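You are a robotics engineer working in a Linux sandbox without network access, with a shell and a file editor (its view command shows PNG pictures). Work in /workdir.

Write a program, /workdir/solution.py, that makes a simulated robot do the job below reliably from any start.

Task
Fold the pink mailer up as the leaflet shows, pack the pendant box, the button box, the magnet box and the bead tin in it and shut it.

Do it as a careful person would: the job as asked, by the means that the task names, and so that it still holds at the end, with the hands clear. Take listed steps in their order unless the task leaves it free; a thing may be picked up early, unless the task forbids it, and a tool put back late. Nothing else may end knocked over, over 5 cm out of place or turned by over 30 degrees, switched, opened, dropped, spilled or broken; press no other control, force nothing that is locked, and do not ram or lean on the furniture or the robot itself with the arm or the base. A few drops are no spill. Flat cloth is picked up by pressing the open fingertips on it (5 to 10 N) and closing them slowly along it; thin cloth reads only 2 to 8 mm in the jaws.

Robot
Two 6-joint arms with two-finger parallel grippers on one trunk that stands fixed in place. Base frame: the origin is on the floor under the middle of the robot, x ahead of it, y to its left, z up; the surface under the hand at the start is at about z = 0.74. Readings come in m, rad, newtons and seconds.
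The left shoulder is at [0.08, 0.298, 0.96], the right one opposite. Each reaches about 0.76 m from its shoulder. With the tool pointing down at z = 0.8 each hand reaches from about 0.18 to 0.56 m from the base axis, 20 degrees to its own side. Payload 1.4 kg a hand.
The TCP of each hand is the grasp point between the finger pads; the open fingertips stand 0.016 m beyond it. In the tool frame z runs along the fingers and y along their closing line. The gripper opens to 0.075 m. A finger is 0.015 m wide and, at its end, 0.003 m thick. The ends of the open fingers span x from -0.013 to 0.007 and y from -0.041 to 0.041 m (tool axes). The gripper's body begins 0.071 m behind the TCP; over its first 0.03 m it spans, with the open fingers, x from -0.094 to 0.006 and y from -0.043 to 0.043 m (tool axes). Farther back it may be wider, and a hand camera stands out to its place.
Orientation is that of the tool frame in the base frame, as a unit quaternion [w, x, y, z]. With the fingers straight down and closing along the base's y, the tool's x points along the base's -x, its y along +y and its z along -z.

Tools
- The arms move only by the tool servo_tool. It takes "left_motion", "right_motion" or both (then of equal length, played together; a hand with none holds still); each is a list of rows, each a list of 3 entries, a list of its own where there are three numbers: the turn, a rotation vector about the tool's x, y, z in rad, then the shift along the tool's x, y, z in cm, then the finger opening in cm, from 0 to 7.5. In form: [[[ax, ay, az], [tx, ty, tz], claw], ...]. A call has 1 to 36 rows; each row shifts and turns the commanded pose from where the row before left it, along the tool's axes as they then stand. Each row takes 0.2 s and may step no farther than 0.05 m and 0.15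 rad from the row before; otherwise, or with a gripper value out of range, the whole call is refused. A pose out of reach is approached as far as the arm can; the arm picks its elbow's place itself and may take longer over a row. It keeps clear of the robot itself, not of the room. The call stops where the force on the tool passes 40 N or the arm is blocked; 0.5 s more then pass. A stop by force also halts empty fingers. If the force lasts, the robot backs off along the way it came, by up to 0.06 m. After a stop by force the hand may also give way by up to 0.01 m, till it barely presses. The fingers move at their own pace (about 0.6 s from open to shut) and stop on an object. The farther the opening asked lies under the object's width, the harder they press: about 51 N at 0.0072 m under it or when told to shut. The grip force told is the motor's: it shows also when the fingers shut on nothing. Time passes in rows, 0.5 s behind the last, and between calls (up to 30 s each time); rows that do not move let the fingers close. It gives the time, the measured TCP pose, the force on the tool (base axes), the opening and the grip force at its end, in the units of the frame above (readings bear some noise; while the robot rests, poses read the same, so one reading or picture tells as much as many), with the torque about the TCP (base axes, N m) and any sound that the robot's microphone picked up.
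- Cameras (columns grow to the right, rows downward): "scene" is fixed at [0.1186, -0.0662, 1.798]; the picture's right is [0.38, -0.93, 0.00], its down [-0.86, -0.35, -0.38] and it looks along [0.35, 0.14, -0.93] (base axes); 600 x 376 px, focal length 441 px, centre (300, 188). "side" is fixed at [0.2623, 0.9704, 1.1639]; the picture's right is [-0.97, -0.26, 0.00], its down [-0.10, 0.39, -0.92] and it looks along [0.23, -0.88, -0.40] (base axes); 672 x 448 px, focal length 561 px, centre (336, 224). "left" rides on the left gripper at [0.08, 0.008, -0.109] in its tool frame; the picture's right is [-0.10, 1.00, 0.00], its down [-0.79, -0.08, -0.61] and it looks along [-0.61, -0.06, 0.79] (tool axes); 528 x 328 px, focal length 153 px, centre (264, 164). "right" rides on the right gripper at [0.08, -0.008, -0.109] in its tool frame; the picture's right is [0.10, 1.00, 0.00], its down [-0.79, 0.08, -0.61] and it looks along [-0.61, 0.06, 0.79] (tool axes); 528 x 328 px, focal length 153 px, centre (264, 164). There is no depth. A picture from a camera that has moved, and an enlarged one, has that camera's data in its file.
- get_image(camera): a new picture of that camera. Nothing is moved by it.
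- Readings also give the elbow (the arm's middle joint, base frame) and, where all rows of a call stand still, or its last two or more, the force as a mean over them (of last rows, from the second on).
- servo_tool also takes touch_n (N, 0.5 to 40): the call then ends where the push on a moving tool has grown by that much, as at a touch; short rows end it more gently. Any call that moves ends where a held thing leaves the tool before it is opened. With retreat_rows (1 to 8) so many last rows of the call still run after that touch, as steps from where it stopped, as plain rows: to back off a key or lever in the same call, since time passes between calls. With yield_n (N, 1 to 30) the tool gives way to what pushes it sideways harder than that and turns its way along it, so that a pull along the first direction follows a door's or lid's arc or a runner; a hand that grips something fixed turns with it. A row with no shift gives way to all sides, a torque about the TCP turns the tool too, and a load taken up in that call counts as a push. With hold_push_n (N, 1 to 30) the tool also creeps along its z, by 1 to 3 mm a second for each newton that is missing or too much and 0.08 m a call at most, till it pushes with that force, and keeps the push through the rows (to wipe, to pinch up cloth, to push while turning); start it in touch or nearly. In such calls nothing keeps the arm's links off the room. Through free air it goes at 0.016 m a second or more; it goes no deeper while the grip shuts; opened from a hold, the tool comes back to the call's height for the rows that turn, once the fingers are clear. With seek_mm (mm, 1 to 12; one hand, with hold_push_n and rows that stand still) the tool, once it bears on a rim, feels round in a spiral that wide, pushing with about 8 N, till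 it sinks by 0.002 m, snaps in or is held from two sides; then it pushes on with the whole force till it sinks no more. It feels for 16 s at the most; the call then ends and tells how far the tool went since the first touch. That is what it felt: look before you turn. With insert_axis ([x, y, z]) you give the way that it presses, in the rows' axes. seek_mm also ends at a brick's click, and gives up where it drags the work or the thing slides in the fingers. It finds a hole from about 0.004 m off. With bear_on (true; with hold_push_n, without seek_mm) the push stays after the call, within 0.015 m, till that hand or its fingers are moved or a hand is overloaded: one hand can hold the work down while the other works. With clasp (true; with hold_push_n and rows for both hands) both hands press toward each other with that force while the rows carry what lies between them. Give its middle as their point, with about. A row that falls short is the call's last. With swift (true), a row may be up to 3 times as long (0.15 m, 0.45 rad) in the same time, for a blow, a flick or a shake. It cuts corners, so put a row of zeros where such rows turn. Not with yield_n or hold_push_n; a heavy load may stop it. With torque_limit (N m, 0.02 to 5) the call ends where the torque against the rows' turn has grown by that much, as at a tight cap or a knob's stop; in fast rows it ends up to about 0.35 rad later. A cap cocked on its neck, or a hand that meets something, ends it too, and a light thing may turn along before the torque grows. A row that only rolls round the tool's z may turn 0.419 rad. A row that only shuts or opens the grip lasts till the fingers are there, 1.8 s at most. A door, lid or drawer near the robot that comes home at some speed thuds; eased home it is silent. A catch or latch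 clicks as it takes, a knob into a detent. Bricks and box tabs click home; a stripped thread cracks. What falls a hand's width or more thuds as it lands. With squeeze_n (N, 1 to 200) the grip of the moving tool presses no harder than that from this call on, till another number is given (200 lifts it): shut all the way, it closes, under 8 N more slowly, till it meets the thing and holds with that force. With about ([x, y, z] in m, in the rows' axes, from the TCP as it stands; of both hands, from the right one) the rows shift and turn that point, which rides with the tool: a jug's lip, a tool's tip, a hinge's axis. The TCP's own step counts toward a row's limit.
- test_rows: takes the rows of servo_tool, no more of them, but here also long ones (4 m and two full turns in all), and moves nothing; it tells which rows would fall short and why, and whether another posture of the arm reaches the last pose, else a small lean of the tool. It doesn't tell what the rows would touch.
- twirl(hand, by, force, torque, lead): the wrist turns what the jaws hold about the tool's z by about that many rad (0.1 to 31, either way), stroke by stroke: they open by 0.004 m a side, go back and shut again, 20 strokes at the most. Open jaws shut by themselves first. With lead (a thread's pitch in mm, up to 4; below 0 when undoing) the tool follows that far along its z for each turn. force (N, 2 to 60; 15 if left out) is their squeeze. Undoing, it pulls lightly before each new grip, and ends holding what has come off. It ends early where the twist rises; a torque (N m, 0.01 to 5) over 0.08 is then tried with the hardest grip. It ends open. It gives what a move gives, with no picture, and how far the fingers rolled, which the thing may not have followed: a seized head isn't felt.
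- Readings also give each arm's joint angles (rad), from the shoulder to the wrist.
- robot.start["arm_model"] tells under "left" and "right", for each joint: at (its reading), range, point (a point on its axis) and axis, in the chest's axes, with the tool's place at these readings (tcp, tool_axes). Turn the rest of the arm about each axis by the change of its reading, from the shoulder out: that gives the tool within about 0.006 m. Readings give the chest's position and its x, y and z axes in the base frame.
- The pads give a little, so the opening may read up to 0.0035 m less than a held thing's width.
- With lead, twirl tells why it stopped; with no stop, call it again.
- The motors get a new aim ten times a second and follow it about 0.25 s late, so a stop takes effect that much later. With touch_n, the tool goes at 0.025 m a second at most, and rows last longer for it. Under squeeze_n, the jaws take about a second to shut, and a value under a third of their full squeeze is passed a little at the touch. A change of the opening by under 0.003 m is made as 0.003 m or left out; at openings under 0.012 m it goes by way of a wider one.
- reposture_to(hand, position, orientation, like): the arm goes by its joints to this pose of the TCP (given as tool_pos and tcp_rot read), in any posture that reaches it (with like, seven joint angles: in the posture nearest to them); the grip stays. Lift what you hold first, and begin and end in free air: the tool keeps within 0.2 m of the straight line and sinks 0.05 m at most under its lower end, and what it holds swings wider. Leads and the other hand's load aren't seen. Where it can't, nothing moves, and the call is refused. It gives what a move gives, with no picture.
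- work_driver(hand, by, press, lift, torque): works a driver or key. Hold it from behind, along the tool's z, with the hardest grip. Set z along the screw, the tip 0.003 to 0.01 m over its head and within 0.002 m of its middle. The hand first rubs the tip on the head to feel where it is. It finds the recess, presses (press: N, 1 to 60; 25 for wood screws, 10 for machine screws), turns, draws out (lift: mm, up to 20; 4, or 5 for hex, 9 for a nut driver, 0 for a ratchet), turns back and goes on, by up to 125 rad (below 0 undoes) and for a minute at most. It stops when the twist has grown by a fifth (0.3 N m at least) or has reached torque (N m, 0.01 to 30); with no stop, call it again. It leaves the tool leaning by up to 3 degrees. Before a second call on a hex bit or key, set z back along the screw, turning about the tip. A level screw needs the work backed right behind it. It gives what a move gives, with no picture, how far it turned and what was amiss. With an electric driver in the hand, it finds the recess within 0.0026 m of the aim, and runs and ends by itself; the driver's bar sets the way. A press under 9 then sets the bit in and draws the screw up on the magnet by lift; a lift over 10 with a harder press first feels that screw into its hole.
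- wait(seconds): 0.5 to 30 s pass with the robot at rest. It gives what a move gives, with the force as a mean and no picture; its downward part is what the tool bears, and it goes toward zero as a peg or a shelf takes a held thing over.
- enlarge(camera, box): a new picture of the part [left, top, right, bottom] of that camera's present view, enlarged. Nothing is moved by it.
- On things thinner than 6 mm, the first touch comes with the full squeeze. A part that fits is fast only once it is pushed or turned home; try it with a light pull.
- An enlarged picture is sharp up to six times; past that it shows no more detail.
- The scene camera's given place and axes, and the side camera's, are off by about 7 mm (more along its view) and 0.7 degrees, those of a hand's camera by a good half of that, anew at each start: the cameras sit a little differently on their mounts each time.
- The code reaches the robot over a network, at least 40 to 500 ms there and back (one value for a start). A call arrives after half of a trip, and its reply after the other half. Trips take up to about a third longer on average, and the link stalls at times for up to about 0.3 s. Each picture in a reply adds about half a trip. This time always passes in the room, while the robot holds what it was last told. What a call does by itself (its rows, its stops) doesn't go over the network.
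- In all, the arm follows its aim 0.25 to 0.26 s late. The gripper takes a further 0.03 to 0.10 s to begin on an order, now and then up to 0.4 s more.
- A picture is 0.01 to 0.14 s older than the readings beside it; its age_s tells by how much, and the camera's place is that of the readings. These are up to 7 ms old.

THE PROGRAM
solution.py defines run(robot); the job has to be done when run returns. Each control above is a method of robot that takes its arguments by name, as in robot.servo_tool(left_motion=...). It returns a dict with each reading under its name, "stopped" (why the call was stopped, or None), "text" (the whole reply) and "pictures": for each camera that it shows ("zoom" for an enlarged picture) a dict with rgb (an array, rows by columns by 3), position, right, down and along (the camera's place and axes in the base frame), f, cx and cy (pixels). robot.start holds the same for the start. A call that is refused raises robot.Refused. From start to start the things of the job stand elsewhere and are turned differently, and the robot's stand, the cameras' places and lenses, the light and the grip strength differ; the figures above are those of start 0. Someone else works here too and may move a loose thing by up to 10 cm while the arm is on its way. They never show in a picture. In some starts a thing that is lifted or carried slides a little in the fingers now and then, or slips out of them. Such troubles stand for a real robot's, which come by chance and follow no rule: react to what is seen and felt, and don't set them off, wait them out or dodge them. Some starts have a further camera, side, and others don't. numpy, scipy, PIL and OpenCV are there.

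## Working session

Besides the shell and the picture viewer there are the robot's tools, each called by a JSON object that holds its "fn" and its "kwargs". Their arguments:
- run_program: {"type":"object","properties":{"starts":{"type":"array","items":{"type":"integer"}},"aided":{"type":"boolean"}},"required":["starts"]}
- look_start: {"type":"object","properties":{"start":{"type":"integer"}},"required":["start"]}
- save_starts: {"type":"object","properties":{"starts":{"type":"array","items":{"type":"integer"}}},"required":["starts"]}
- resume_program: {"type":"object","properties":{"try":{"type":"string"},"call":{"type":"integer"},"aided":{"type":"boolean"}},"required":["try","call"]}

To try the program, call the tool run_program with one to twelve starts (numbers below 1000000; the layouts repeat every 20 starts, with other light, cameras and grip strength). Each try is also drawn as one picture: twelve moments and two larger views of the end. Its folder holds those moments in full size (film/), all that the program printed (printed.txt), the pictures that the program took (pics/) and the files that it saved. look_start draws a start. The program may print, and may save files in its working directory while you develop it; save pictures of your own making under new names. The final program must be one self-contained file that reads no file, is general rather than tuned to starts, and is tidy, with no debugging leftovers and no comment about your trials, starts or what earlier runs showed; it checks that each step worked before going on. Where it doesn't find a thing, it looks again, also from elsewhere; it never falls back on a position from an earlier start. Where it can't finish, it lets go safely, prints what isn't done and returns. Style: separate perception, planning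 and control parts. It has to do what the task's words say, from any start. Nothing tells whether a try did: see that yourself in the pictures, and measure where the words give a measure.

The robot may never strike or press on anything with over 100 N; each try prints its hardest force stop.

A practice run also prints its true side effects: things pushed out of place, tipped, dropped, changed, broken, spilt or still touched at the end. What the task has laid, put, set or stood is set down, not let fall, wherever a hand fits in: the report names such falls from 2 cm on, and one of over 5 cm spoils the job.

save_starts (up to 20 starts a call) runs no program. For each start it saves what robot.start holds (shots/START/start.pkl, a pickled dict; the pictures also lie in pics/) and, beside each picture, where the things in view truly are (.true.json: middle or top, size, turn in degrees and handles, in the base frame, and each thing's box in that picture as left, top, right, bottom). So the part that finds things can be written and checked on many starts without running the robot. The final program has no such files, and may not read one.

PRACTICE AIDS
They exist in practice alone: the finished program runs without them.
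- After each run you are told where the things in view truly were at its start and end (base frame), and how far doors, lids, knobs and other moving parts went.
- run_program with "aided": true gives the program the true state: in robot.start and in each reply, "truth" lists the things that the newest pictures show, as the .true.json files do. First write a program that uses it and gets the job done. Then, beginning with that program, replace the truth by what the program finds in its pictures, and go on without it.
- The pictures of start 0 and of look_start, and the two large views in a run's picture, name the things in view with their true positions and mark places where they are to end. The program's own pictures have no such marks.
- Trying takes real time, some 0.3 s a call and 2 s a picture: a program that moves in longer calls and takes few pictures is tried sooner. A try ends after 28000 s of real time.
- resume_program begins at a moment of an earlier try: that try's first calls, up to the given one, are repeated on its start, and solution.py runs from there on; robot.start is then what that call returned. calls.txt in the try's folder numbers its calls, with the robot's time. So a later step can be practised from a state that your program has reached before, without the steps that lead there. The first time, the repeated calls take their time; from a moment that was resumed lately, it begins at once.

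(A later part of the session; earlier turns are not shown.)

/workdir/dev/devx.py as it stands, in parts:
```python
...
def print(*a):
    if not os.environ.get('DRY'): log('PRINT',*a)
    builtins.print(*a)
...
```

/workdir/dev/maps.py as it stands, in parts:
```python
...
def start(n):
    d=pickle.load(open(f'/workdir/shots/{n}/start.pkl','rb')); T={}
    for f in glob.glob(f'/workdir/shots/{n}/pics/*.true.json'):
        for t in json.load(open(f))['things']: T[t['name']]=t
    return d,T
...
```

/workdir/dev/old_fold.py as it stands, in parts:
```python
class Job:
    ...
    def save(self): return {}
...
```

```bash
cd /workdir && ls runs/098_start123/pics | tail -70 | tr '\n' ' '; echo; python3 - <<'E'
import glob,re
code={'servo_tool':'s','get_image':'g','enlarge':'e','test_rows':'T','wait':'W'}
for d in sorted(glob.glob('runs/09[89]_start*')):
    L=[l.split() for l in open(d+'/calls.txt')]
    s=''.join(code.get(l[3],'?') for l in L)
    for m in re.finditer(r'Tses{4,8}ge|Tses{3,5}Ts{2,3}ge',s):
        print(d, 'calls',m.start()+1,m.end(),'t',L[m.start()][1],L[m.end()-1][1],m.group(0))
E
```

```text
535_scene.json 535_scene.png 536_zoom.json 536_zoom.png 537_zoom.json 537_zoom.png 538_zoom.json 538_zoom.png 539_zoom.json 539_zoom.png 540_zoom.json 540_zoom.png 541_zoom.json 541_zoom.png 544_zoom.json 544_zoom.png 555_scene.json 555_scene.png 556_zoom.json 556_zoom.png 559_zoom.json 559_zoom.png 571_zoom.json 571_zoom.png 573_zoom.json 573_zoom.png 576_scene.json 576_scene.png 577_zoom.json 577_zoom.png 580_zoom.json 580_zoom.png 591_zoom.json 591_zoom.png 593_zoom.json 593_zoom.png 596_scene.json 596_scene.png 597_zoom.json 597_zoom.png 600_zoom.json 600_zoom.png 612_zoom.json 612_zoom.png 614_zoom.json 614_zoom.png 617_zoom.json 617_zoom.png 618_zoom.json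 618_zoom.png 619_zoom.json 619_zoom.png 629_zoom.json 629_zoom.png 630_zoom.json 630_zoom.png 641_zoom.json 641_zoom.png 642_zoom.json 642_zoom.png 654_zoom.json 654_zoom.png 655_zoom.json 655_zoom.png 672_zoom.json 672_zoom.png 673_zoom.json 673_zoom.png 674_zoom.json 674_zoom.png 
runs/098_start123 calls 467 478 t 654.8 668.9 Tsesssssssge
runs/098_start123 calls 479 490 t 669.4 685.5 Tsesssssssge
runs/098_start125 calls 56 68 t 65.9 82.1 TsessssTsssge
runs/098_start128 calls 486 497 t 666.5 681.0 Tsesssssssge
runs/099_start138 calls 511 521 t 855.3 871.7 Tsessssssge
runs/099_start139 calls 40 51 t 36.4 49.8 TsesssTsssge
runs/099_start139 calls 68 81 t 64.0 77.6 TsesssssTsssge
```

```bash
cd /workdir && python3 - <<'E'
import glob,os,json
from PIL import Image, ImageDraw
# picture numbers differ from call numbers; map by order of picture-taking calls
def pics(d):
    L=[l.split() for l in open(d+'/calls.txt')]
    calls=[int(l[0]) for l in L if l[3] in('get_image','enlarge')]
    P=sorted(p for p in glob.glob(d+'/pics/*.png') if not os.path.basename(p).startswith('000'))
    return calls,P
cases=[('runs/098_start123',462,492),('runs/098_start125',54,74),('runs/098_start128',484,503),('runs/099_start138',509,528),('runs/099_start139',38,57),('runs/099_start139',66,90)]
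W,H=260,200
sheet=Image.new('RGB',(W*7,H*len(cases)))
for r,(d,a,b) in enumerate(cases):
    c,P=pics(d)
    print(d,len(c),len(P))
    sel=[(k,p) for k,p in zip(c,P) if a<=k<=b][:7]
    for i,(k,p) in enumerate(sel):
        im=Image.open(p).convert('RGB'); im.thumbnail((W,H)); sheet.paste(im,(i*W,r*H))
        ImageDraw.Draw(sheet).text((i*W+3,r*H+3),'%s c%d %s'%(d[-3:],k,os.path.basename(p)),fill=(255,255,0))
sheet.save('pics/repicks.png')
E
```

```text
runs/098_start123 157 157
runs/098_start125 140 140
runs/098_start128 141 141
runs/099_start138 149 149
runs/099_start139 152 152
runs/099_start139 152 152
```

View /workdir/pics/repicks.png

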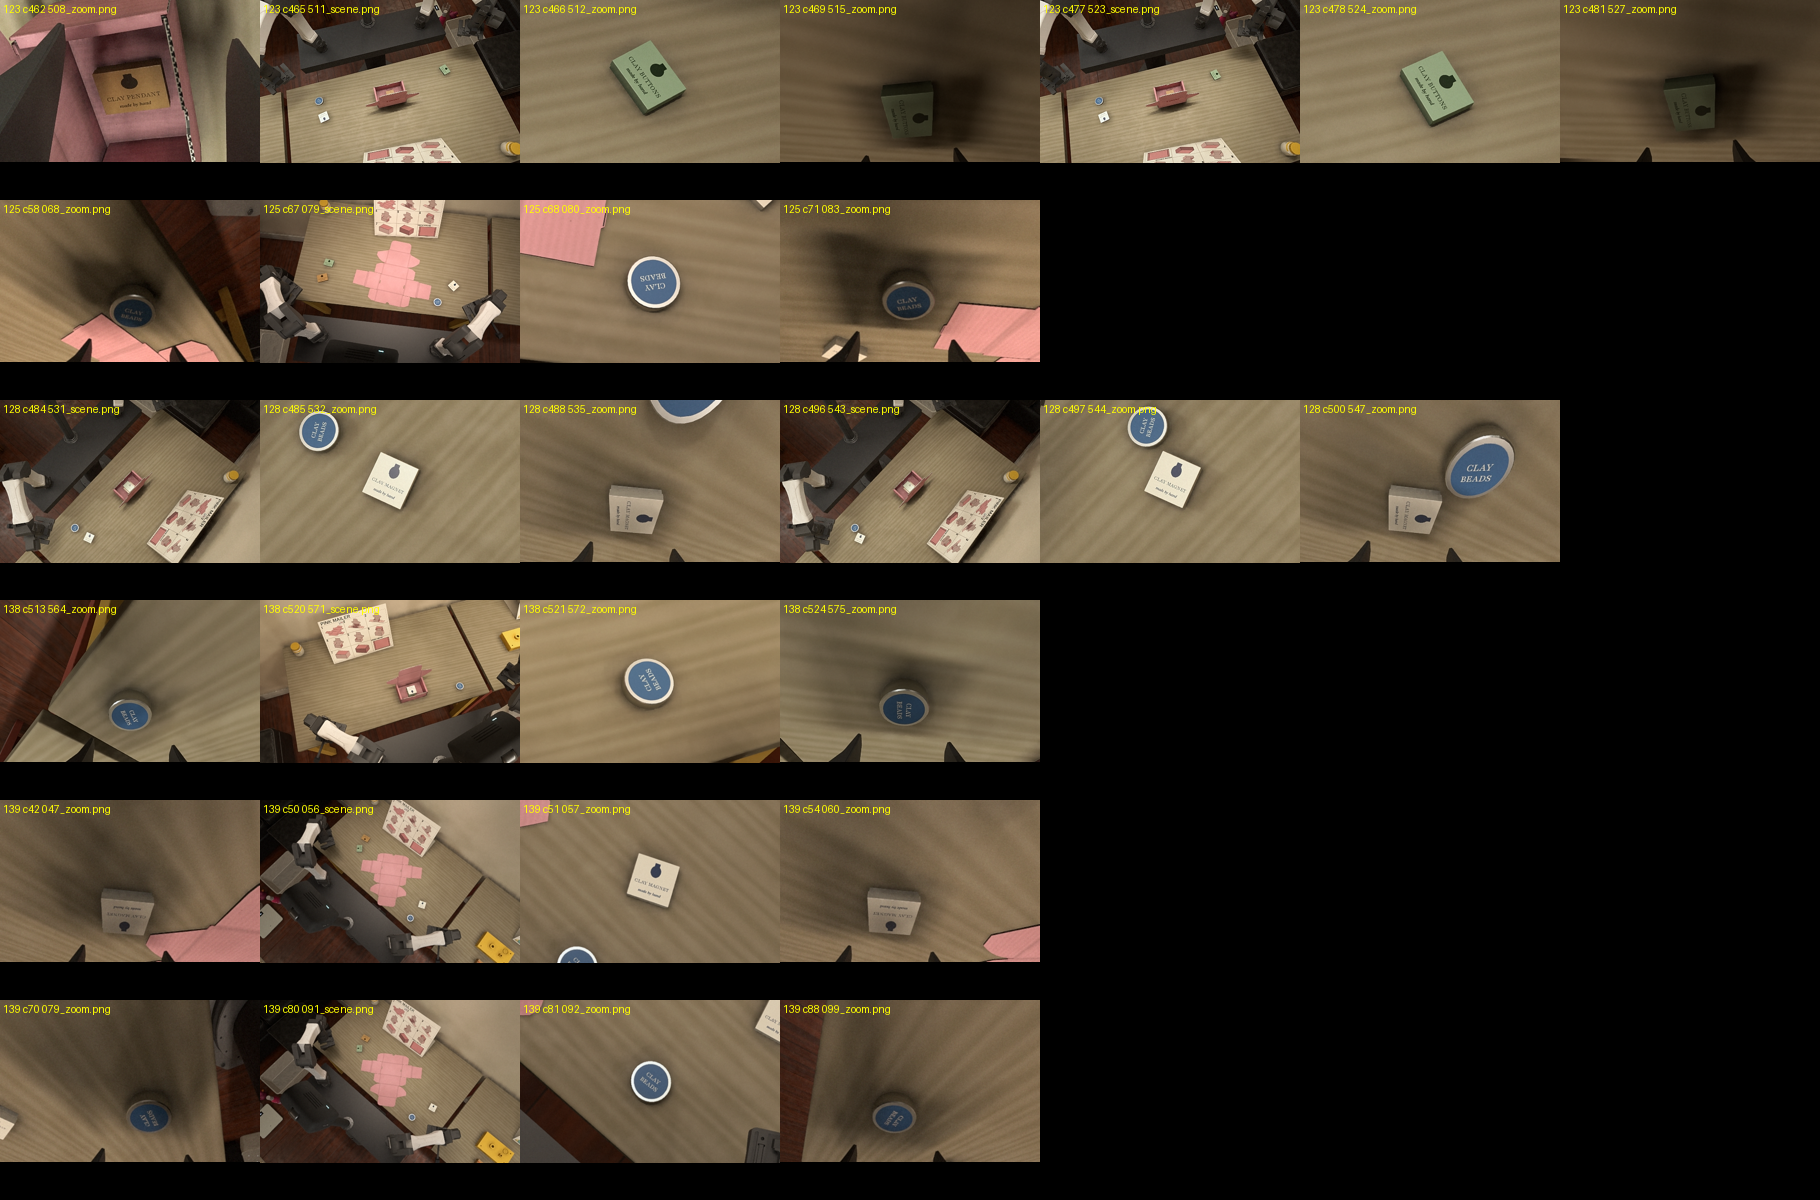

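{"fn": "run_program", "kwargs": {"starts": [50004,50019,50011,50018,50000,50014,50015,50002,50010,50003]}}

```text
start 50004: the program ran to its end; ended at 998 s after 607 calls; force stops 0; side effects: none; picture: runs/100_start50004/film.png
truly, at the start (base frame, m): pink mailer middle [0.469, 0.158, 0.741], turned 146.0 degrees; pendant box middle [0.276, 0.398, 0.748], turned -75.0 degrees; pink mailer inside top [0.467, 0.155, 0.743], turned 146.0 degrees; button box middle [0.514, 0.508, 0.748], turned 72.0 degrees; magnet box middle [0.318, -0.232, 0.748], turned 157.0 degrees; bead tin middle [0.479, -0.243, 0.748], turned -100.0 degrees; pink mailer tuck flap middle [0.322, -0.06, 0.741], turned to -0.0 degrees (shut 90.0, open 0.0); pink mailer right inner wall middle [0.299, 0.272, 0.741], turned to 0.0 degrees (shut 90.0, open 0.0); pink mailer right wall top middle [0.333, 0.25, 0.741], turned to 0.0 degrees (shut 90.0, open 0.0); pink mailer right outer wall middle [0.368, 0.226, 0.741], turned to -0.0 degrees (shut 90.0, open 0.0); pink mailer right front ear middle [0.433, 0.289, 0.741], turned to -0.0 degrees (shut 90.0, open 0.0); pink mailer lid middle [0.369, 0.01, 0.741], turned to -0.0 degrees (shut 90.0, open 0.0); pink mailer right lid wing middle [0.287, 0.067, 0.741], turned to 0.0 degrees (shut 90.0, open 0.0); pink mailer right back ear middle [0.334, 0.142, 0.741], turned to 0.0 degrees (shut 90.0, open 0.0); pink mailer left lid wing middle [0.453, -0.045, 0.741], turned to 0.0 degrees (shut 90.0, open 0.0); pink mailer front wall middle [0.519, 0.232, 0.741], turned to -0.0 degrees (shut 90.0, open 0.0)
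truly, at the end (base frame, m): pink mailer middle [0.419, -0.002, 0.741], turned -92.0 degrees; pendant box middle [0.416, 0.001, 0.751], turned 179.0 degrees; pink mailer inside top [0.423, -0.002, 0.743], turned -92.0 degrees; button box middle [0.419, -0.001, 0.766], turned -2.0 degrees; magnet box middle [0.42, -0.002, 0.782], turned 178.0 degrees; bead tin middle [0.416, -0.004, 0.797], turned -111.0 degrees; pink mailer right wall top middle [0.417, -0.082, 0.818], turned to 92.2 degrees (shut 90.0, open 0.0); pink mailer left wall top middle [0.422, 0.078, 0.818], turned to 91.1 degrees (shut 90.0, open 0.0); pink mailer left front ear middle [0.393, 0.079, 0.779], turned to 89.5 degrees (shut 90.0, open 0.0); pink mailer right outer wall middle [0.417, -0.086, 0.78], turned to 89.7 degrees (shut 90.0, open 0.0); pink mailer right front ear middle [0.388, -0.081, 0.779], turned to 89.5 degrees (shut 90.0, open 0.0); pink mailer left outer wall middle [0.422, 0.081, 0.78], turned to 89.7 degrees (shut 90.0, open 0.0); pink mailer right inner wall middle [0.417, -0.079, 0.781], turned to 87.3 degrees (shut 90.0, open 0.0); pink mailer left inner wall middle [0.422, 0.074, 0.781], turned to 88.3 degrees (shut 90.0, open 0.0); pink mailer right lid wing middle [0.42, -0.072, 0.788], turned to 94.0 degrees (shut 90.0, open 0.0); pink mailer left lid wing middle [0.424, 0.068, 0.788], turned to 93.6 degrees (shut 90.0, open 0.0)
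truly, parts that move: pink mailer tuck flap turns from 90 (shut) to 0 (open) degrees: -0 at the start, -1.5 to 125.3 on the way, 88.2 at the end; pink mailer right inner wall turns from 90 (shut) to 0 (open) degrees: 0 at the start, -0.1 to 136.3 on the way, 87.3 at the end; pink mailer right wall top turns from 90 (shut) to 0 (open) degrees: 0 at the start, -0.9 to 93 on the way, 92.2 at the end; pink mailer right outer wall turns from 90 (shut) to 0 (open) degrees: -0 at the start, -0.6 to 90.4 on the way, 89.7 at the end; pink mailer right front ear turns from 90 (shut) to 0 (open) degrees: -0 at the start, -45.4 to 157.4 on the way, 89.5 at the end; pink mailer lid turns from 90 (shut) to 0 (open) degrees: -0 at the start, -10.6 to 91.5 on the way, 91.5 at the end; pink mailer right lid wing turns from 90 (shut) to 0 (open) degrees: 0 at the start, -1.4 to 162 on the way, 94 at the end; pink mailer right back ear turns from 90 (shut) to 0 (open) degrees: 0 at the start, -53.2 to 161.7 on the way, 89.5 at the end
The mailer is folded, packed and shut.

start 50019: the program ran to its end; ended at 1181 s after 626 calls; force stops 0; side effects: none; picture: runs/100_start50019/film.png
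truly, at the start (base frame, m): pink mailer middle [0.479, 0.053, 0.741], turned 123.0 degrees; pendant box middle [0.289, 0.254, 0.748], turned 78.0 degrees; pink mailer inside top [0.476, 0.051, 0.743], turned 123.0 degrees; button box middle [0.438, 0.367, 0.748], turned 40.0 degrees; magnet box middle [0.379, -0.226, 0.748], turned -54.0 degrees; bead tin middle [0.279, -0.307, 0.748], turned -95.0 degrees; pink mailer right wall top middle [0.39, 0.19, 0.741], turned to 0.0 degrees (shut 90.0, open 0.0); pink mailer right inner wall middle [0.368, 0.225, 0.741], turned to 0.0 degrees (shut 90.0, open 0.0); pink mailer right outer wall middle [0.413, 0.155, 0.741], turned to -0.0 degrees (shut 90.0, open 0.0); pink mailer right back ear middle [0.349, 0.091, 0.741], turned to 0.0 degrees (shut 90.0, open 0.0); pink mailer right front ear middle [0.497, 0.187, 0.741], turned to -0.0 degrees (shut 90.0, open 0.0); pink mailer right lid wing middle [0.276, 0.041, 0.741], turned to 0.0 degrees (shut 90.0, open 0.0); pink mailer tuck flap middle [0.258, -0.09, 0.741], turned to -0.0 degrees (shut 90.0, open 0.0); pink mailer left lid wing middle [0.385, -0.128, 0.741], turned to 0.0 degrees (shut 90.0, open 0.0); pink mailer lid middle [0.329, -0.044, 0.741], turned to -0.0 degrees (shut 90.0, open 0.0); pink mailer back wall middle [0.403, 0.004, 0.741], turned to -0.0 degrees (shut 90.0, open 0.0)
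truly, at the end (base frame, m): pink mailer middle [0.419, -0.008, 0.741], turned -91.0 degrees; pendant box middle [0.415, -0.01, 0.751], turned 90.0 degrees; pink mailer inside top [0.423, -0.008, 0.743], turned -91.0 degrees; button box middle [0.416, -0.008, 0.766], turned -2.0 degrees; magnet box middle [0.417, -0.009, 0.782], turned -91.0 degrees; bead tin middle [0.414, -0.011, 0.797], turned -96.0 degrees; pink mailer right wall top middle [0.417, -0.088, 0.818], turned to 92.7 degrees (shut 90.0, open 0.0); pink mailer left wall top middle [0.421, 0.072, 0.818], turned to 92.2 degrees (shut 90.0, open 0.0); pink mailer left front ear middle [0.392, 0.073, 0.779], turned to 89.5 degrees (shut 90.0, open 0.0); pink mailer right front ear middle [0.388, -0.087, 0.779], turned to 89.5 degrees (shut 90.0, open 0.0); pink mailer right outer wall middle [0.417, -0.091, 0.78], turned to 89.7 degrees (shut 90.0, open 0.0); pink mailer left outer wall middle [0.421, 0.076, 0.78], turned to 89.7 degrees (shut 90.0, open 0.0); pink mailer right inner wall middle [0.417, -0.084, 0.781], turned to 86.8 degrees (shut 90.0, open 0.0); pink mailer left inner wall middle [0.421, 0.069, 0.781], turned to 87.3 degrees (shut 90.0, open 0.0); pink mailer right lid wing middle [0.42, -0.078, 0.788], turned to 93.7 degrees (shut 90.0, open 0.0); pink mailer left lid wing middle [0.424, 0.061, 0.788], turned to 96.0 degrees (shut 90.0, open 0.0)
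truly, parts that move: pink mailer right wall top turns from 90 (shut) to 0 (open) degrees: 0 at the start, -0.4 to 94.9 on the way, 92.7 at the end; pink mailer right inner wall turns from 90 (shut) to 0 (open) degrees: 0 at the start, 0 to 135.6 on the way, 86.8 at the end; pink mailer right outer wall turns from 90 (shut) to 0 (open) degrees: -0 at the start, -0.7 to 90.4 on the way, 89.7 at the end; pink mailer right back ear turns from 90 (shut) to 0 (open) degrees: 0 at the start, -55.7 to 159.3 on the way, 89.5 at the end; pink mailer right front ear turns from 90 (shut) to 0 (open) degrees: -0 at the start, -43.8 to 164.6 on the way, 89.5 at the end; pink mailer right lid wing turns from 90 (shut) to 0 (open) degrees: 0 at the start, -1.2 to 161.2 on the way, 93.7 at the end; pink mailer tuck flap turns from 90 (shut) to 0 (open) degrees: -0 at the start, -1.7 to 114.1 on the way, 88.2 at the end; pink mailer left lid wing turns from 90 (shut) to 0 (open) degrees: 0 at the start, -0.1 to 164.9 on the way, 96 at the end
The mailer is folded, packed and shut.

start 50011: the program ran to its end; ended at 860 s after 589 calls; force stops 0; side effects: none; picture: runs/100_start50011/film.png
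truly, at the start (base frame, m): pink mailer middle [0.252, 0.054, 0.741], turned -68.0 degrees; pendant box middle [0.299, 0.359, 0.748], turned -22.0 degrees; pink mailer inside top [0.255, 0.056, 0.743], turned -68.0 degrees; button box middle [0.454, 0.33, 0.748], turned 1.0 degrees; magnet box middle [0.379, -0.221, 0.748], turned 41.0 degrees; bead tin middle [0.541, -0.109, 0.748], turned -10.0 degrees; pink mailer right wall top middle [0.312, -0.098, 0.741], turned to 0.0 degrees (shut 90.0, open 0.0); pink mailer right outer wall middle [0.297, -0.059, 0.741], turned to -0.0 degrees (shut 90.0, open 0.0); pink mailer right inner wall middle [0.327, -0.136, 0.741], turned to 0.0 degrees (shut 90.0, open 0.0); pink mailer right back ear middle [0.372, -0.008, 0.741], turned to 0.0 degrees (shut 90.0, open 0.0); pink mailer left back ear middle [0.296, 0.183, 0.741], turned to 0.0 degrees (shut 90.0, open 0.0); pink mailer left lid wing middle [0.379, 0.213, 0.741], turned to 0.0 degrees (shut 90.0, open 0.0); pink mailer right front ear middle [0.207, -0.074, 0.741], turned to -0.0 degrees (shut 90.0, open 0.0); pink mailer back wall middle [0.335, 0.088, 0.741], turned to -0.0 degrees (shut 90.0, open 0.0); pink mailer lid middle [0.417, 0.12, 0.741], turned to -0.0 degrees (shut 90.0, open 0.0); pink mailer left outer wall middle [0.206, 0.168, 0.741], turned to -0.0 degrees (shut 90.0, open 0.0)
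truly, at the end (base frame, m): pink mailer middle [0.395, 0.007, 0.741], turned -93.0 degrees; pendant box middle [0.392, 0.009, 0.751], turned -3.0 degrees; pink mailer inside top [0.399, 0.007, 0.743], turned -93.0 degrees; button box middle [0.392, 0.009, 0.766], turned -3.0 degrees; magnet box middle [0.393, 0.007, 0.782], turned -2.0 degrees; bead tin middle [0.392, 0.007, 0.797], turned -35.0 degrees; pink mailer right wall top middle [0.392, -0.073, 0.818], turned to 93.0 degrees (shut 90.0, open 0.0); pink mailer left wall top middle [0.399, 0.088, 0.818], turned to 90.7 degrees (shut 90.0, open 0.0); pink mailer left front ear middle [0.37, 0.089, 0.779], turned to 89.5 degrees (shut 90.0, open 0.0); pink mailer right outer wall middle [0.392, -0.076, 0.78], turned to 89.7 degrees (shut 90.0, open 0.0); pink mailer right front ear middle [0.363, -0.071, 0.779], turned to 89.5 degrees (shut 90.0, open 0.0); pink mailer left outer wall middle [0.399, 0.091, 0.78], turned to 89.7 degrees (shut 90.0, open 0.0); pink mailer right inner wall middle [0.392, -0.069, 0.781], turned to 86.5 degrees (shut 90.0, open 0.0); pink mailer left inner wall middle [0.399, 0.084, 0.781], turned to 88.8 degrees (shut 90.0, open 0.0); pink mailer right lid wing middle [0.395, -0.063, 0.788], turned to 93.0 degrees (shut 90.0, open 0.0); pink mailer left lid wing middle [0.401, 0.078, 0.788], turned to 93.1 degrees (shut 90.0, open 0.0)
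truly, parts that move: pink mailer right wall top turns from 90 (shut) to 0 (open) degrees: 0 at the start, 0 to 94.9 on the way, 93 at the end; pink mailer right outer wall turns from 90 (shut) to 0 (open) degrees: -0 at the start, -0.7 to 90.4 on the way, 89.7 at the end; pink mailer right inner wall turns from 90 (shut) to 0 (open) degrees: 0 at the start, 0 to 137.9 on the way, 86.5 at the end; pink mailer right back ear turns from 90 (shut) to 0 (open) degrees: 0 at the start, -50.2 to 159.7 on the way, 89.5 at the end; pink mailer left back ear turns from 90 (shut) to 0 (open) degrees: 0 at the start, -50.2 to 155.5 on the way, 90 at the end; pink mailer left lid wing turns from 90 (shut) to 0 (open) degrees: 0 at the start, -0.1 to 161.4 on the way, 93.1 at the end; pink mailer right front ear turns from 90 (shut) to 0 (open) degrees: -0 at the start, -44.3 to 157.3 on the way, 89.5 at the end; pink mailer back wall turns from 90 (shut) to 0 (open) degrees: -0 at the start, -0.5 to 154.1 on the way, 89.4 at the end
The mailer is folded, packed and shut.

start 50018: the program ran to its end; ended at 872 s after 573 calls; force stops 0; side effects: none; picture: runs/100_start50018/film.png
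truly, at the start (base frame, m): pink mailer middle [0.432, 0.127, 0.741], turned -76.0 degrees; pendant box middle [0.351, 0.499, 0.748], turned 153.0 degrees; pink mailer inside top [0.435, 0.128, 0.743], turned -76.0 degrees; button box middle [0.63, 0.367, 0.748], turned 38.0 degrees; magnet box middle [0.322, -0.225, 0.748], turned 149.0 degrees; bead tin middle [0.361, -0.076, 0.748], turned 33.0 degrees; pink mailer right front ear middle [0.371, 0.006, 0.741], turned to -0.0 degrees (shut 90.0, open 0.0); pink mailer front wall middle [0.345, 0.105, 0.741], turned to -0.0 degrees (shut 90.0, open 0.0); pink mailer left front ear middle [0.32, 0.205, 0.741], turned to -0.0 degrees (shut 90.0, open 0.0); pink mailer left wall top middle [0.391, 0.286, 0.741], turned to 0.0 degrees (shut 90.0, open 0.0); pink mailer left inner wall middle [0.381, 0.326, 0.741], turned to 0.0 degrees (shut 90.0, open 0.0); pink mailer left outer wall middle [0.402, 0.246, 0.741], turned to -0.0 degrees (shut 90.0, open 0.0); pink mailer right outer wall middle [0.462, 0.009, 0.741], turned to -0.0 degrees (shut 90.0, open 0.0); pink mailer right wall top middle [0.472, -0.031, 0.741], turned to 0.0 degrees (shut 90.0, open 0.0); pink mailer right inner wall middle [0.482, -0.071, 0.741], turned to 0.0 degrees (shut 90.0, open 0.0); pink mailer left back ear middle [0.492, 0.249, 0.741], turned to 0.0 degrees (shut 90.0, open 0.0)
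truly, at the end (base frame, m): pink mailer middle [0.398, 0.004, 0.741], turned -91.0 degrees; pendant box middle [0.393, 0.005, 0.751], turned 179.0 degrees; pink mailer inside top [0.402, 0.004, 0.743], turned -91.0 degrees; button box middle [0.397, 0.006, 0.766], turned -1.0 degrees; magnet box middle [0.391, 0.002, 0.782], turned 90.0 degrees; bead tin middle [0.392, 0.001, 0.797], turned 27.0 degrees; pink mailer left wall top middle [0.399, 0.085, 0.818], turned to 91.3 degrees (shut 90.0, open 0.0); pink mailer right wall top middle [0.397, -0.076, 0.818], turned to 93.3 degrees (shut 90.0, open 0.0); pink mailer left front ear middle [0.37, 0.085, 0.779], turned to 89.7 degrees (shut 90.0, open 0.0); pink mailer left outer wall middle [0.399, 0.088, 0.78], turned to 89.7 degrees (shut 90.0, open 0.0); pink mailer right front ear middle [0.368, -0.075, 0.779], turned to 89.5 degrees (shut 90.0, open 0.0); pink mailer right outer wall middle [0.397, -0.079, 0.78], turned to 89.7 degrees (shut 90.0, open 0.0); pink mailer left inner wall middle [0.399, 0.081, 0.781], turned to 88.1 degrees (shut 90.0, open 0.0); pink mailer left lid wing middle [0.401, 0.075, 0.788], turned to 93.8 degrees (shut 90.0, open 0.0); pink mailer right inner wall middle [0.397, -0.072, 0.781], turned to 86.2 degrees (shut 90.0, open 0.0); pink mailer right lid wing middle [0.4, -0.066, 0.788], turned to 92.8 degrees (shut 90.0, open 0.0)
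truly, parts that move: pink mailer right front ear turns from 90 (shut) to 0 (open) degrees: -0 at the start, -38.5 to 164.9 on the way, 89.5 at the end; pink mailer front wall turns from 90 (shut) to 0 (open) degrees: -0 at the start, -0.2 to 151.3 on the way, 89.3 at the end; pink mailer left front ear turns from 90 (shut) to 0 (open) degrees: -0 at the start, -38.5 to 159.7 on the way, 89.7 at the end; pink mailer left wall top turns from 90 (shut) to 0 (open) degrees: 0 at the start, -1.1 to 94.9 on the way, 91.3 at the end; pink mailer left inner wall turns from 90 (shut) to 0 (open) degrees: 0 at the start, 0 to 135.8 on the way, 88.1 at the end; pink mailer left outer wall turns from 90 (shut) to 0 (open) degrees: -0 at the start, -1.5 to 90.3 on the way, 89.7 at the end; pink mailer right outer wall turns from 90 (shut) to 0 (open) degrees: -0 at the start, -0.6 to 90.4 on the way, 89.7 at the end; pink mailer right wall top turns from 90 (shut) to 0 (open) degrees: 0 at the start, -0.5 to 95 on the way, 93.3 at the end
The mailer is folded, packed and shut.

start 50000: the program ran to its end; ended at 905 s after 552 calls; force stops 0; side effects: none; picture: runs/100_start50000/film.png
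truly, at the start (base frame, m): pink mailer middle [0.404, 0.18, 0.741], turned -75.0 degrees; pendant box middle [0.603, 0.42, 0.748], turned 7.0 degrees; pink mailer inside top [0.408, 0.181, 0.743], turned -75.0 degrees; button box middle [0.437, 0.498, 0.748], turned -37.0 degrees; magnet box middle [0.436, -0.228, 0.748], turned -112.0 degrees; bead tin middle [0.577, -0.066, 0.748], turned 3.0 degrees; pink mailer left inner wall middle [0.349, 0.377, 0.741], turned to 0.0 degrees (shut 90.0, open 0.0); pink mailer left wall top middle [0.36, 0.338, 0.741], turned to 0.0 degrees (shut 90.0, open 0.0); pink mailer left outer wall middle [0.371, 0.298, 0.741], turned to -0.0 degrees (shut 90.0, open 0.0); pink mailer left front ear middle [0.291, 0.256, 0.741], turned to -0.0 degrees (shut 90.0, open 0.0); pink mailer left back ear middle [0.462, 0.303, 0.741], turned to 0.0 degrees (shut 90.0, open 0.0)
truly, at the end (base frame, m): pink mailer middle [0.408, 0.0, 0.741], turned -93.0 degrees; pendant box middle [0.406, 0.004, 0.751], turned -2.0 degrees; pink mailer inside top [0.412, 0.0, 0.743], turned -93.0 degrees; button box middle [0.403, 0.001, 0.766], turned -3.0 degrees; magnet box middle [0.404, -0.001, 0.782], turned -93.0 degrees; bead tin middle [0.403, -0.001, 0.797], turned -25.0 degrees; pink mailer left wall top middle [0.412, 0.08, 0.818], turned to 91.0 degrees (shut 90.0, open 0.0); pink mailer right wall top middle [0.404, -0.08, 0.818], turned to 93.1 degrees (shut 90.0, open 0.0); pink mailer left front ear middle [0.383, 0.082, 0.779], turned to 89.6 degrees (shut 90.0, open 0.0); pink mailer left outer wall middle [0.412, 0.084, 0.78], turned to 89.7 degrees (shut 90.0, open 0.0); pink mailer right outer wall middle [0.403, -0.083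, 0.78], turned to 89.7 degrees (shut 90.0, open 0.0); pink mailer right front ear middle [0.375, -0.078, 0.779], turned to 89.5 degrees (shut 90.0, open 0.0); pink mailer left inner wall middle [0.412, 0.077, 0.781], turned to 88.4 degrees (shut 90.0, open 0.0); pink mailer left lid wing middle [0.414, 0.07, 0.788], turned to 93.2 degrees (shut 90.0, open 0.0); pink mailer right inner wall middle [0.404, -0.076, 0.781], turned to 86.3 degrees (shut 90.0, open 0.0); pink mailer right lid wing middle [0.407, -0.071, 0.788], turned to 92.1 degrees (shut 90.0, open 0.0)
truly, parts that move: pink mailer left inner wall turns from 90 (shut) to 0 (open) degrees: 0 at the start, -0.1 to 138.8 on the way, 88.4 at the end; pink mailer left wall top turns from 90 (shut) to 0 (open) degrees: 0 at the start, -0.7 to 94.9 on the way, 91 at the end; pink mailer left outer wall turns from 90 (shut) to 0 (open) degrees: -0 at the start, -1.1 to 90.3 on the way, 89.7 at the end; pink mailer left front ear turns from 90 (shut) to 0 (open) degrees: -0 at the start, -42.3 to 156.2 on the way, 89.6 at the end; pink mailer left back ear turns from 90 (shut) to 0 (open) degrees: 0 at the start, -56.6 to 154.6 on the way, 90 at the end; pink mailer front wall turns from 90 (shut) to 0 (open) degrees: -0 at the start, -0 to 152.2 on the way, 89.3 at the end; pink mailer back wall turns from 90 (shut) to 0 (open) degrees: -0 at the start, -0.5 to 156 on the way, 89.4 at the end; pink mailer left lid wing turns from 90 (shut) to 0 (open) degrees: 0 at the start, -0.1 to 161.8 on the way, 93.2 at the end
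The mailer is folded, packed and shut.

start 50014: the program ran to its end; ended at 865 s after 571 calls; force stops 0; side effects: none; picture: runs/100_start50014/film.png
truly, at the start (base frame, m): pink mailer middle [0.445, 0.113, 0.741], turned -73.0 degrees; pendant box middle [0.557, 0.443, 0.748], turned -139.0 degrees; pink mailer inside top [0.449, 0.114, 0.743], turned -73.0 degrees; button box middle [0.466, 0.389, 0.748], turned -119.0 degrees; magnet box middle [0.689, -0.107, 0.748], turned -15.0 degrees; bead tin middle [0.463, -0.26, 0.748], turned -7.0 degrees; pink mailer left outer wall middle [0.409, 0.229, 0.741], turned to -0.0 degrees (shut 90.0, open 0.0); pink mailer left wall top middle [0.397, 0.269, 0.741], turned to 0.0 degrees (shut 90.0, open 0.0); pink mailer left front ear middle [0.33, 0.184, 0.741], turned to -0.0 degrees (shut 90.0, open 0.0); pink mailer left inner wall middle [0.384, 0.308, 0.741], turned to 0.0 degrees (shut 90.0, open 0.0); pink mailer left back ear middle [0.499, 0.237, 0.741], turned to 0.0 degrees (shut 90.0, open 0.0); pink mailer front wall middle [0.36, 0.086, 0.741], turned to -0.0 degrees (shut 90.0, open 0.0); pink mailer back wall middle [0.531, 0.14, 0.741], turned to -0.0 degrees (shut 90.0, open 0.0); pink mailer left lid wing middle [0.585, 0.261, 0.741], turned to 0.0 degrees (shut 90.0, open 0.0); pink mailer right front ear middle [0.392, -0.012, 0.741], turned to -0.0 degrees (shut 90.0, open 0.0); pink mailer lid middle [0.616, 0.166, 0.741], turned to -0.0 degrees (shut 90.0, open 0.0)
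truly, at the end (base frame, m): pink mailer middle [0.402, 0.007, 0.741], turned -91.0 degrees; pendant box middle [0.396, 0.009, 0.751], turned 179.0 degrees; pink mailer inside top [0.406, 0.007, 0.743], turned -91.0 degrees; button box middle [0.398, 0.016, 0.766], turned -180.0 degrees; magnet box middle [0.401, 0.005, 0.782], turned 0.0 degrees; bead tin middle [0.395, 0.004, 0.797], turned 16.0 degrees; pink mailer left wall top middle [0.404, 0.087, 0.818], turned to 91.1 degrees (shut 90.0, open 0.0); pink mailer right wall top middle [0.401, -0.073, 0.818], turned to 92.6 degrees (shut 90.0, open 0.0); pink mailer left front ear middle [0.375, 0.087, 0.779], turned to 89.9 degrees (shut 90.0, open 0.0); pink mailer left outer wall middle [0.404, 0.091, 0.78], turned to 89.7 degrees (shut 90.0, open 0.0); pink mailer left inner wall middle [0.404, 0.083, 0.781], turned to 88.4 degrees (shut 90.0, open 0.0); pink mailer right front ear middle [0.372, -0.073, 0.779], turned to 89.5 degrees (shut 90.0, open 0.0); pink mailer right outer wall middle [0.401, -0.076, 0.78], turned to 89.7 degrees (shut 90.0, open 0.0); pink mailer left lid wing middle [0.406, 0.076, 0.788], turned to 96.0 degrees (shut 90.0, open 0.0); pink mailer left back ear middle [0.432, 0.087, 0.778], turned to 89.6 degrees (shut 90.0, open 0.0); pink mailer right inner wall middle [0.401, -0.069, 0.781], turned to 86.8 degrees (shut 90.0, open 0.0)
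truly, parts that move: pink mailer left outer wall turns from 90 (shut) to 0 (open) degrees: -0 at the start, -1.1 to 90.3 on the way, 89.7 at the end; pink mailer left wall top turns from 90 (shut) to 0 (open) degrees: 0 at the start, -0.7 to 94.2 on the way, 91.1 at the end; pink mailer left front ear turns from 90 (shut) to 0 (open) degrees: -0 at the start, -34.2 to 158.4 on the way, 89.9 at the end; pink mailer left inner wall turns from 90 (shut) to 0 (open) degrees: 0 at the start, 0 to 137.6 on the way, 88.4 at the end; pink mailer left back ear turns from 90 (shut) to 0 (open) degrees: 0 at the start, -53.2 to 154.9 on the way, 89.6 at the end; pink mailer front wall turns from 90 (shut) to 0 (open) degrees: -0 at the start, -1 to 150.3 on the way, 89.3 at the end; pink mailer back wall turns from 90 (shut) to 0 (open) degrees: -0 at the start, -0.5 to 155 on the way, 89.4 at the end; pink mailer left lid wing turns from 90 (shut) to 0 (open) degrees: 0 at the start, -0.1 to 166.5 on the way, 96 at the end
The mailer is folded, packed and shut.

start 50015: the program ran to its end; ended at 1167 s after 680 calls; force stops 0; side effects: none; picture: runs/100_start50015/film.png
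truly, at the start (base frame, m): pink mailer middle [0.4, 0.029, 0.741], turned -57.0 degrees; pendant box middle [0.395, 0.248, 0.748], turned -146.0 degrees; pink mailer inside top [0.404, 0.031, 0.743], turned -57.0 degrees; button box middle [0.416, 0.346, 0.748], turned 17.0 degrees; magnet box middle [0.648, -0.179, 0.748], turned -94.0 degrees; bead tin middle [0.695, -0.277, 0.748], turned -45.0 degrees; pink mailer left wall top middle [0.312, 0.167, 0.741], turned to 0.0 degrees (shut 90.0, open 0.0); pink mailer left outer wall middle [0.335, 0.132, 0.741], turned to -0.0 degrees (shut 90.0, open 0.0); pink mailer left inner wall middle [0.29, 0.202, 0.741], turned to 0.0 degrees (shut 90.0, open 0.0); pink mailer left front ear middle [0.27, 0.068, 0.741], turned to -0.0 degrees (shut 90.0, open 0.0); pink mailer left back ear middle [0.419, 0.164, 0.741], turned to 0.0 degrees (shut 90.0, open 0.0); pink mailer front wall middle [0.325, -0.019, 0.741], turned to -0.0 degrees (shut 90.0, open 0.0); pink mailer back wall middle [0.476, 0.078, 0.741], turned to -0.0 degrees (shut 90.0, open 0.0); pink mailer left lid wing middle [0.495, 0.209, 0.741], turned to 0.0 degrees (shut 90.0, open 0.0); pink mailer lid middle [0.551, 0.125, 0.741], turned to -0.0 degrees (shut 90.0, open 0.0); pink mailer right front ear middle [0.381, -0.105, 0.741], turned to -0.0 degrees (shut 90.0, open 0.0)
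truly, at the end (base frame, m): pink mailer middle [0.403, 0.009, 0.741], turned -94.0 degrees; pendant box middle [0.399, 0.012, 0.751], turned 177.0 degrees; pink mailer inside top [0.407, 0.009, 0.743], turned -94.0 degrees; button box middle [0.401, 0.012, 0.766], turned -5.0 degrees; magnet box middle [0.399, 0.005, 0.782], turned -93.0 degrees; bead tin middle [0.401, 0.005, 0.797], turned -32.0 degrees; pink mailer left wall top middle [0.408, 0.089, 0.818], turned to 90.5 degrees (shut 90.0, open 0.0); pink mailer left front ear middle [0.379, 0.091, 0.779], turned to 89.8 degrees (shut 90.0, open 0.0); pink mailer right wall top middle [0.397, -0.071, 0.818], turned to 92.3 degrees (shut 90.0, open 0.0); pink mailer left outer wall middle [0.408, 0.093, 0.78], turned to 89.7 degrees (shut 90.0, open 0.0); pink mailer left inner wall middle [0.408, 0.085, 0.781], turned to 88.9 degrees (shut 90.0, open 0.0); pink mailer left lid wing middle [0.41, 0.078, 0.788], turned to 95.7 degrees (shut 90.0, open 0.0); pink mailer left back ear middle [0.436, 0.087, 0.778], turned to 89.7 degrees (shut 90.0, open 0.0); pink mailer right outer wall middle [0.397, -0.074, 0.78], turned to 89.7 degrees (shut 90.0, open 0.0); pink mailer right front ear middle [0.368, -0.069, 0.779], turned to 89.5 degrees (shut 90.0, open 0.0); pink mailer right inner wall middle [0.398, -0.067, 0.781], turned to 87.2 degrees (shut 90.0, open 0.0)
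truly, parts that move: pink mailer left wall top turns from 90 (shut) to 0 (open) degrees: 0 at the start, -0.8 to 94.6 on the way, 90.5 at the end; pink mailer left outer wall turns from 90 (shut) to 0 (open) degrees: -0 at the start, -0.1 to 90.3 on the way, 89.7 at the end; pink mailer left inner wall turns from 90 (shut) to 0 (open) degrees: 0 at the start, 0 to 137.1 on the way, 88.9 at the end; pink mailer left front ear turns from 90 (shut) to 0 (open) degrees: -0 at the start, -34.7 to 157.1 on the way, 89.8 at the end; pink mailer left back ear turns from 90 (shut) to 0 (open) degrees: 0 at the start, -51.4 to 155.6 on the way, 89.7 at the end; pink mailer front wall turns from 90 (shut) to 0 (open) degrees: -0 at the start, -0.5 to 150.3 on the way, 89.3 at the end; pink mailer back wall turns from 90 (shut) to 0 (open) degrees: -0 at the start, -0.6 to 154.4 on the way, 89.3 at the end; pink mailer left lid wing turns from 90 (shut) to 0 (open) degrees: 0 at the start, 0 to 164.3 on the way, 95.7 at the end
The mailer is folded, packed and shut.

start 50002: the program ran to its end; ended at 901 s after 607 calls; force stops 0; side effects: none; picture: runs/100_start50002/film.png
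truly, at the start (base frame, m): pink mailer middle [0.497, -0.066, 0.741], turned -36.0 degrees; pendant box middle [0.348, 0.298, 0.748], turned 89.0 degrees; pink mailer inside top [0.499, -0.063, 0.743], turned -36.0 degrees; button box middle [0.456, 0.28, 0.748], turned -98.0 degrees; magnet box middle [0.321, -0.323, 0.748], turned 168.0 degrees; bead tin middle [0.549, -0.307, 0.748], turned -94.0 degrees; pink mailer front wall middle [0.444, -0.139, 0.741], turned to -0.0 degrees (shut 90.0, open 0.0); pink mailer left front ear middle [0.362, -0.077, 0.741], turned to -0.0 degrees (shut 90.0, open 0.0); pink mailer left inner wall middle [0.331, 0.054, 0.741], turned to 0.0 degrees (shut 90.0, open 0.0); pink mailer left wall top middle [0.364, 0.03, 0.741], turned to 0.0 degrees (shut 90.0, open 0.0); pink mailer right front ear middle [0.528, -0.198, 0.741], turned to -0.0 degrees (shut 90.0, open 0.0); pink mailer left outer wall middle [0.398, 0.006, 0.741], turned to -0.0 degrees (shut 90.0, open 0.0); pink mailer left back ear middle [0.466, 0.066, 0.741], turned to 0.0 degrees (shut 90.0, open 0.0); pink mailer right outer wall middle [0.596, -0.138, 0.741], turned to -0.0 degrees (shut 90.0, open 0.0); pink mailer right wall top middle [0.63, -0.162, 0.741], turned to 0.0 degrees (shut 90.0, open 0.0); pink mailer back wall middle [0.55, 0.007, 0.741], turned to -0.0 degrees (shut 90.0, open 0.0)
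truly, at the end (base frame, m): pink mailer middle [0.404, -0.009, 0.741], turned -92.0 degrees; pendant box middle [0.399, -0.007, 0.751], turned 88.0 degrees; pink mailer inside top [0.408, -0.009, 0.743], turned -92.0 degrees; button box middle [0.398, -0.008, 0.766], turned -91.0 degrees; magnet box middle [0.406, -0.011, 0.782], turned -180.0 degrees; bead tin middle [0.403, -0.012, 0.797], turned -96.0 degrees; pink mailer left wall top middle [0.406, 0.071, 0.818], turned to 91.0 degrees (shut 90.0, open 0.0); pink mailer right wall top middle [0.402, -0.089, 0.818], turned to 92.3 degrees (shut 90.0, open 0.0); pink mailer left front ear middle [0.377, 0.072, 0.779], turned to 89.9 degrees (shut 90.0, open 0.0); pink mailer left outer wall middle [0.406, 0.075, 0.78], turned to 89.7 degrees (shut 90.0, open 0.0); pink mailer right front ear middle [0.373, -0.088, 0.779], turned to 89.5 degrees (shut 90.0, open 0.0); pink mailer left inner wall middle [0.406, 0.068, 0.781], turned to 88.5 degrees (shut 90.0, open 0.0); pink mailer right outer wall middle [0.402, -0.092, 0.78], turned to 89.7 degrees (shut 90.0, open 0.0); pink mailer left lid wing middle [0.408, 0.06, 0.788], turned to 95.8 degrees (shut 90.0, open 0.0); pink mailer right inner wall middle [0.402, -0.085, 0.781], turned to 87.2 degrees (shut 90.0, open 0.0); pink mailer left back ear middle [0.434, 0.07, 0.778], turned to 89.7 degrees (shut 90.0, open 0.0)
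truly, parts that move: pink mailer front wall turns from 90 (shut) to 0 (open) degrees: -0 at the start, -0.3 to 149.2 on the way, 89.3 at the end; pink mailer left front ear turns from 90 (shut) to 0 (open) degrees: -0 at the start, -29.7 to 158.7 on the way, 89.9 at the end; pink mailer left inner wall turns from 90 (shut) to 0 (open) degrees: 0 at the start, -0.1 to 137.2 on the way, 88.5 at the end; pink mailer left wall top turns from 90 (shut) to 0 (open) degrees: 0 at the start, -0.4 to 95 on the way, 91 at the end; pink mailer right front ear turns from 90 (shut) to 0 (open) degrees: -0 at the start, -30.2 to 162.7 on the way, 89.5 at the end; pink mailer left outer wall turns from 90 (shut) to 0 (open) degrees: -0 at the start, -0.2 to 90.3 on the way, 89.7 at the end; pink mailer left back ear turns from 90 (shut) to 0 (open) degrees: 0 at the start, -50.2 to 157 on the way, 89.7 at the end; pink mailer right outer wall turns from 90 (shut) to 0 (open) degrees: -0 at the start, -0.6 to 90.4 on the way, 89.7 at the end
The mailer is folded, packed and shut.

start 50010: the program ran to its end; ended at 884 s after 594 calls; force stops 0; side effects: none; picture: runs/100_start50010/film.png
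truly, at the start (base frame, m): pink mailer middle [0.457, -0.012, 0.741], turned -69.0 degrees; pendant box middle [0.394, 0.28, 0.748], turned -52.0 degrees; pink mailer inside top [0.461, -0.011, 0.743], turned -69.0 degrees; button box middle [0.541, 0.277, 0.748], turned -139.0 degrees; magnet box middle [0.673, -0.22, 0.748], turned -70.0 degrees; bead tin middle [0.489, -0.35, 0.748], turned -11.0 degrees; pink mailer left front ear middle [0.338, 0.053, 0.741], turned to -0.0 degrees (shut 90.0, open 0.0); pink mailer left wall top middle [0.399, 0.141, 0.741], turned to 0.0 degrees (shut 90.0, open 0.0); pink mailer left inner wall middle [0.385, 0.179, 0.741], turned to 0.0 degrees (shut 90.0, open 0.0); pink mailer left outer wall middle [0.414, 0.102, 0.741], turned to -0.0 degrees (shut 90.0, open 0.0); pink mailer front wall middle [0.373, -0.044, 0.741], turned to -0.0 degrees (shut 90.0, open 0.0); pink mailer left back ear middle [0.504, 0.115, 0.741], turned to 0.0 degrees (shut 90.0, open 0.0); pink mailer back wall middle [0.542, 0.02, 0.741], turned to -0.0 degrees (shut 90.0, open 0.0); pink mailer right front ear middle [0.411, -0.14, 0.741], turned to -0.0 degrees (shut 90.0, open 0.0); pink mailer left lid wing middle [0.588, 0.144, 0.741], turned to 0.0 degrees (shut 90.0, open 0.0); pink mailer right outer wall middle [0.5, -0.126, 0.741], turned to -0.0 degrees (shut 90.0, open 0.0)
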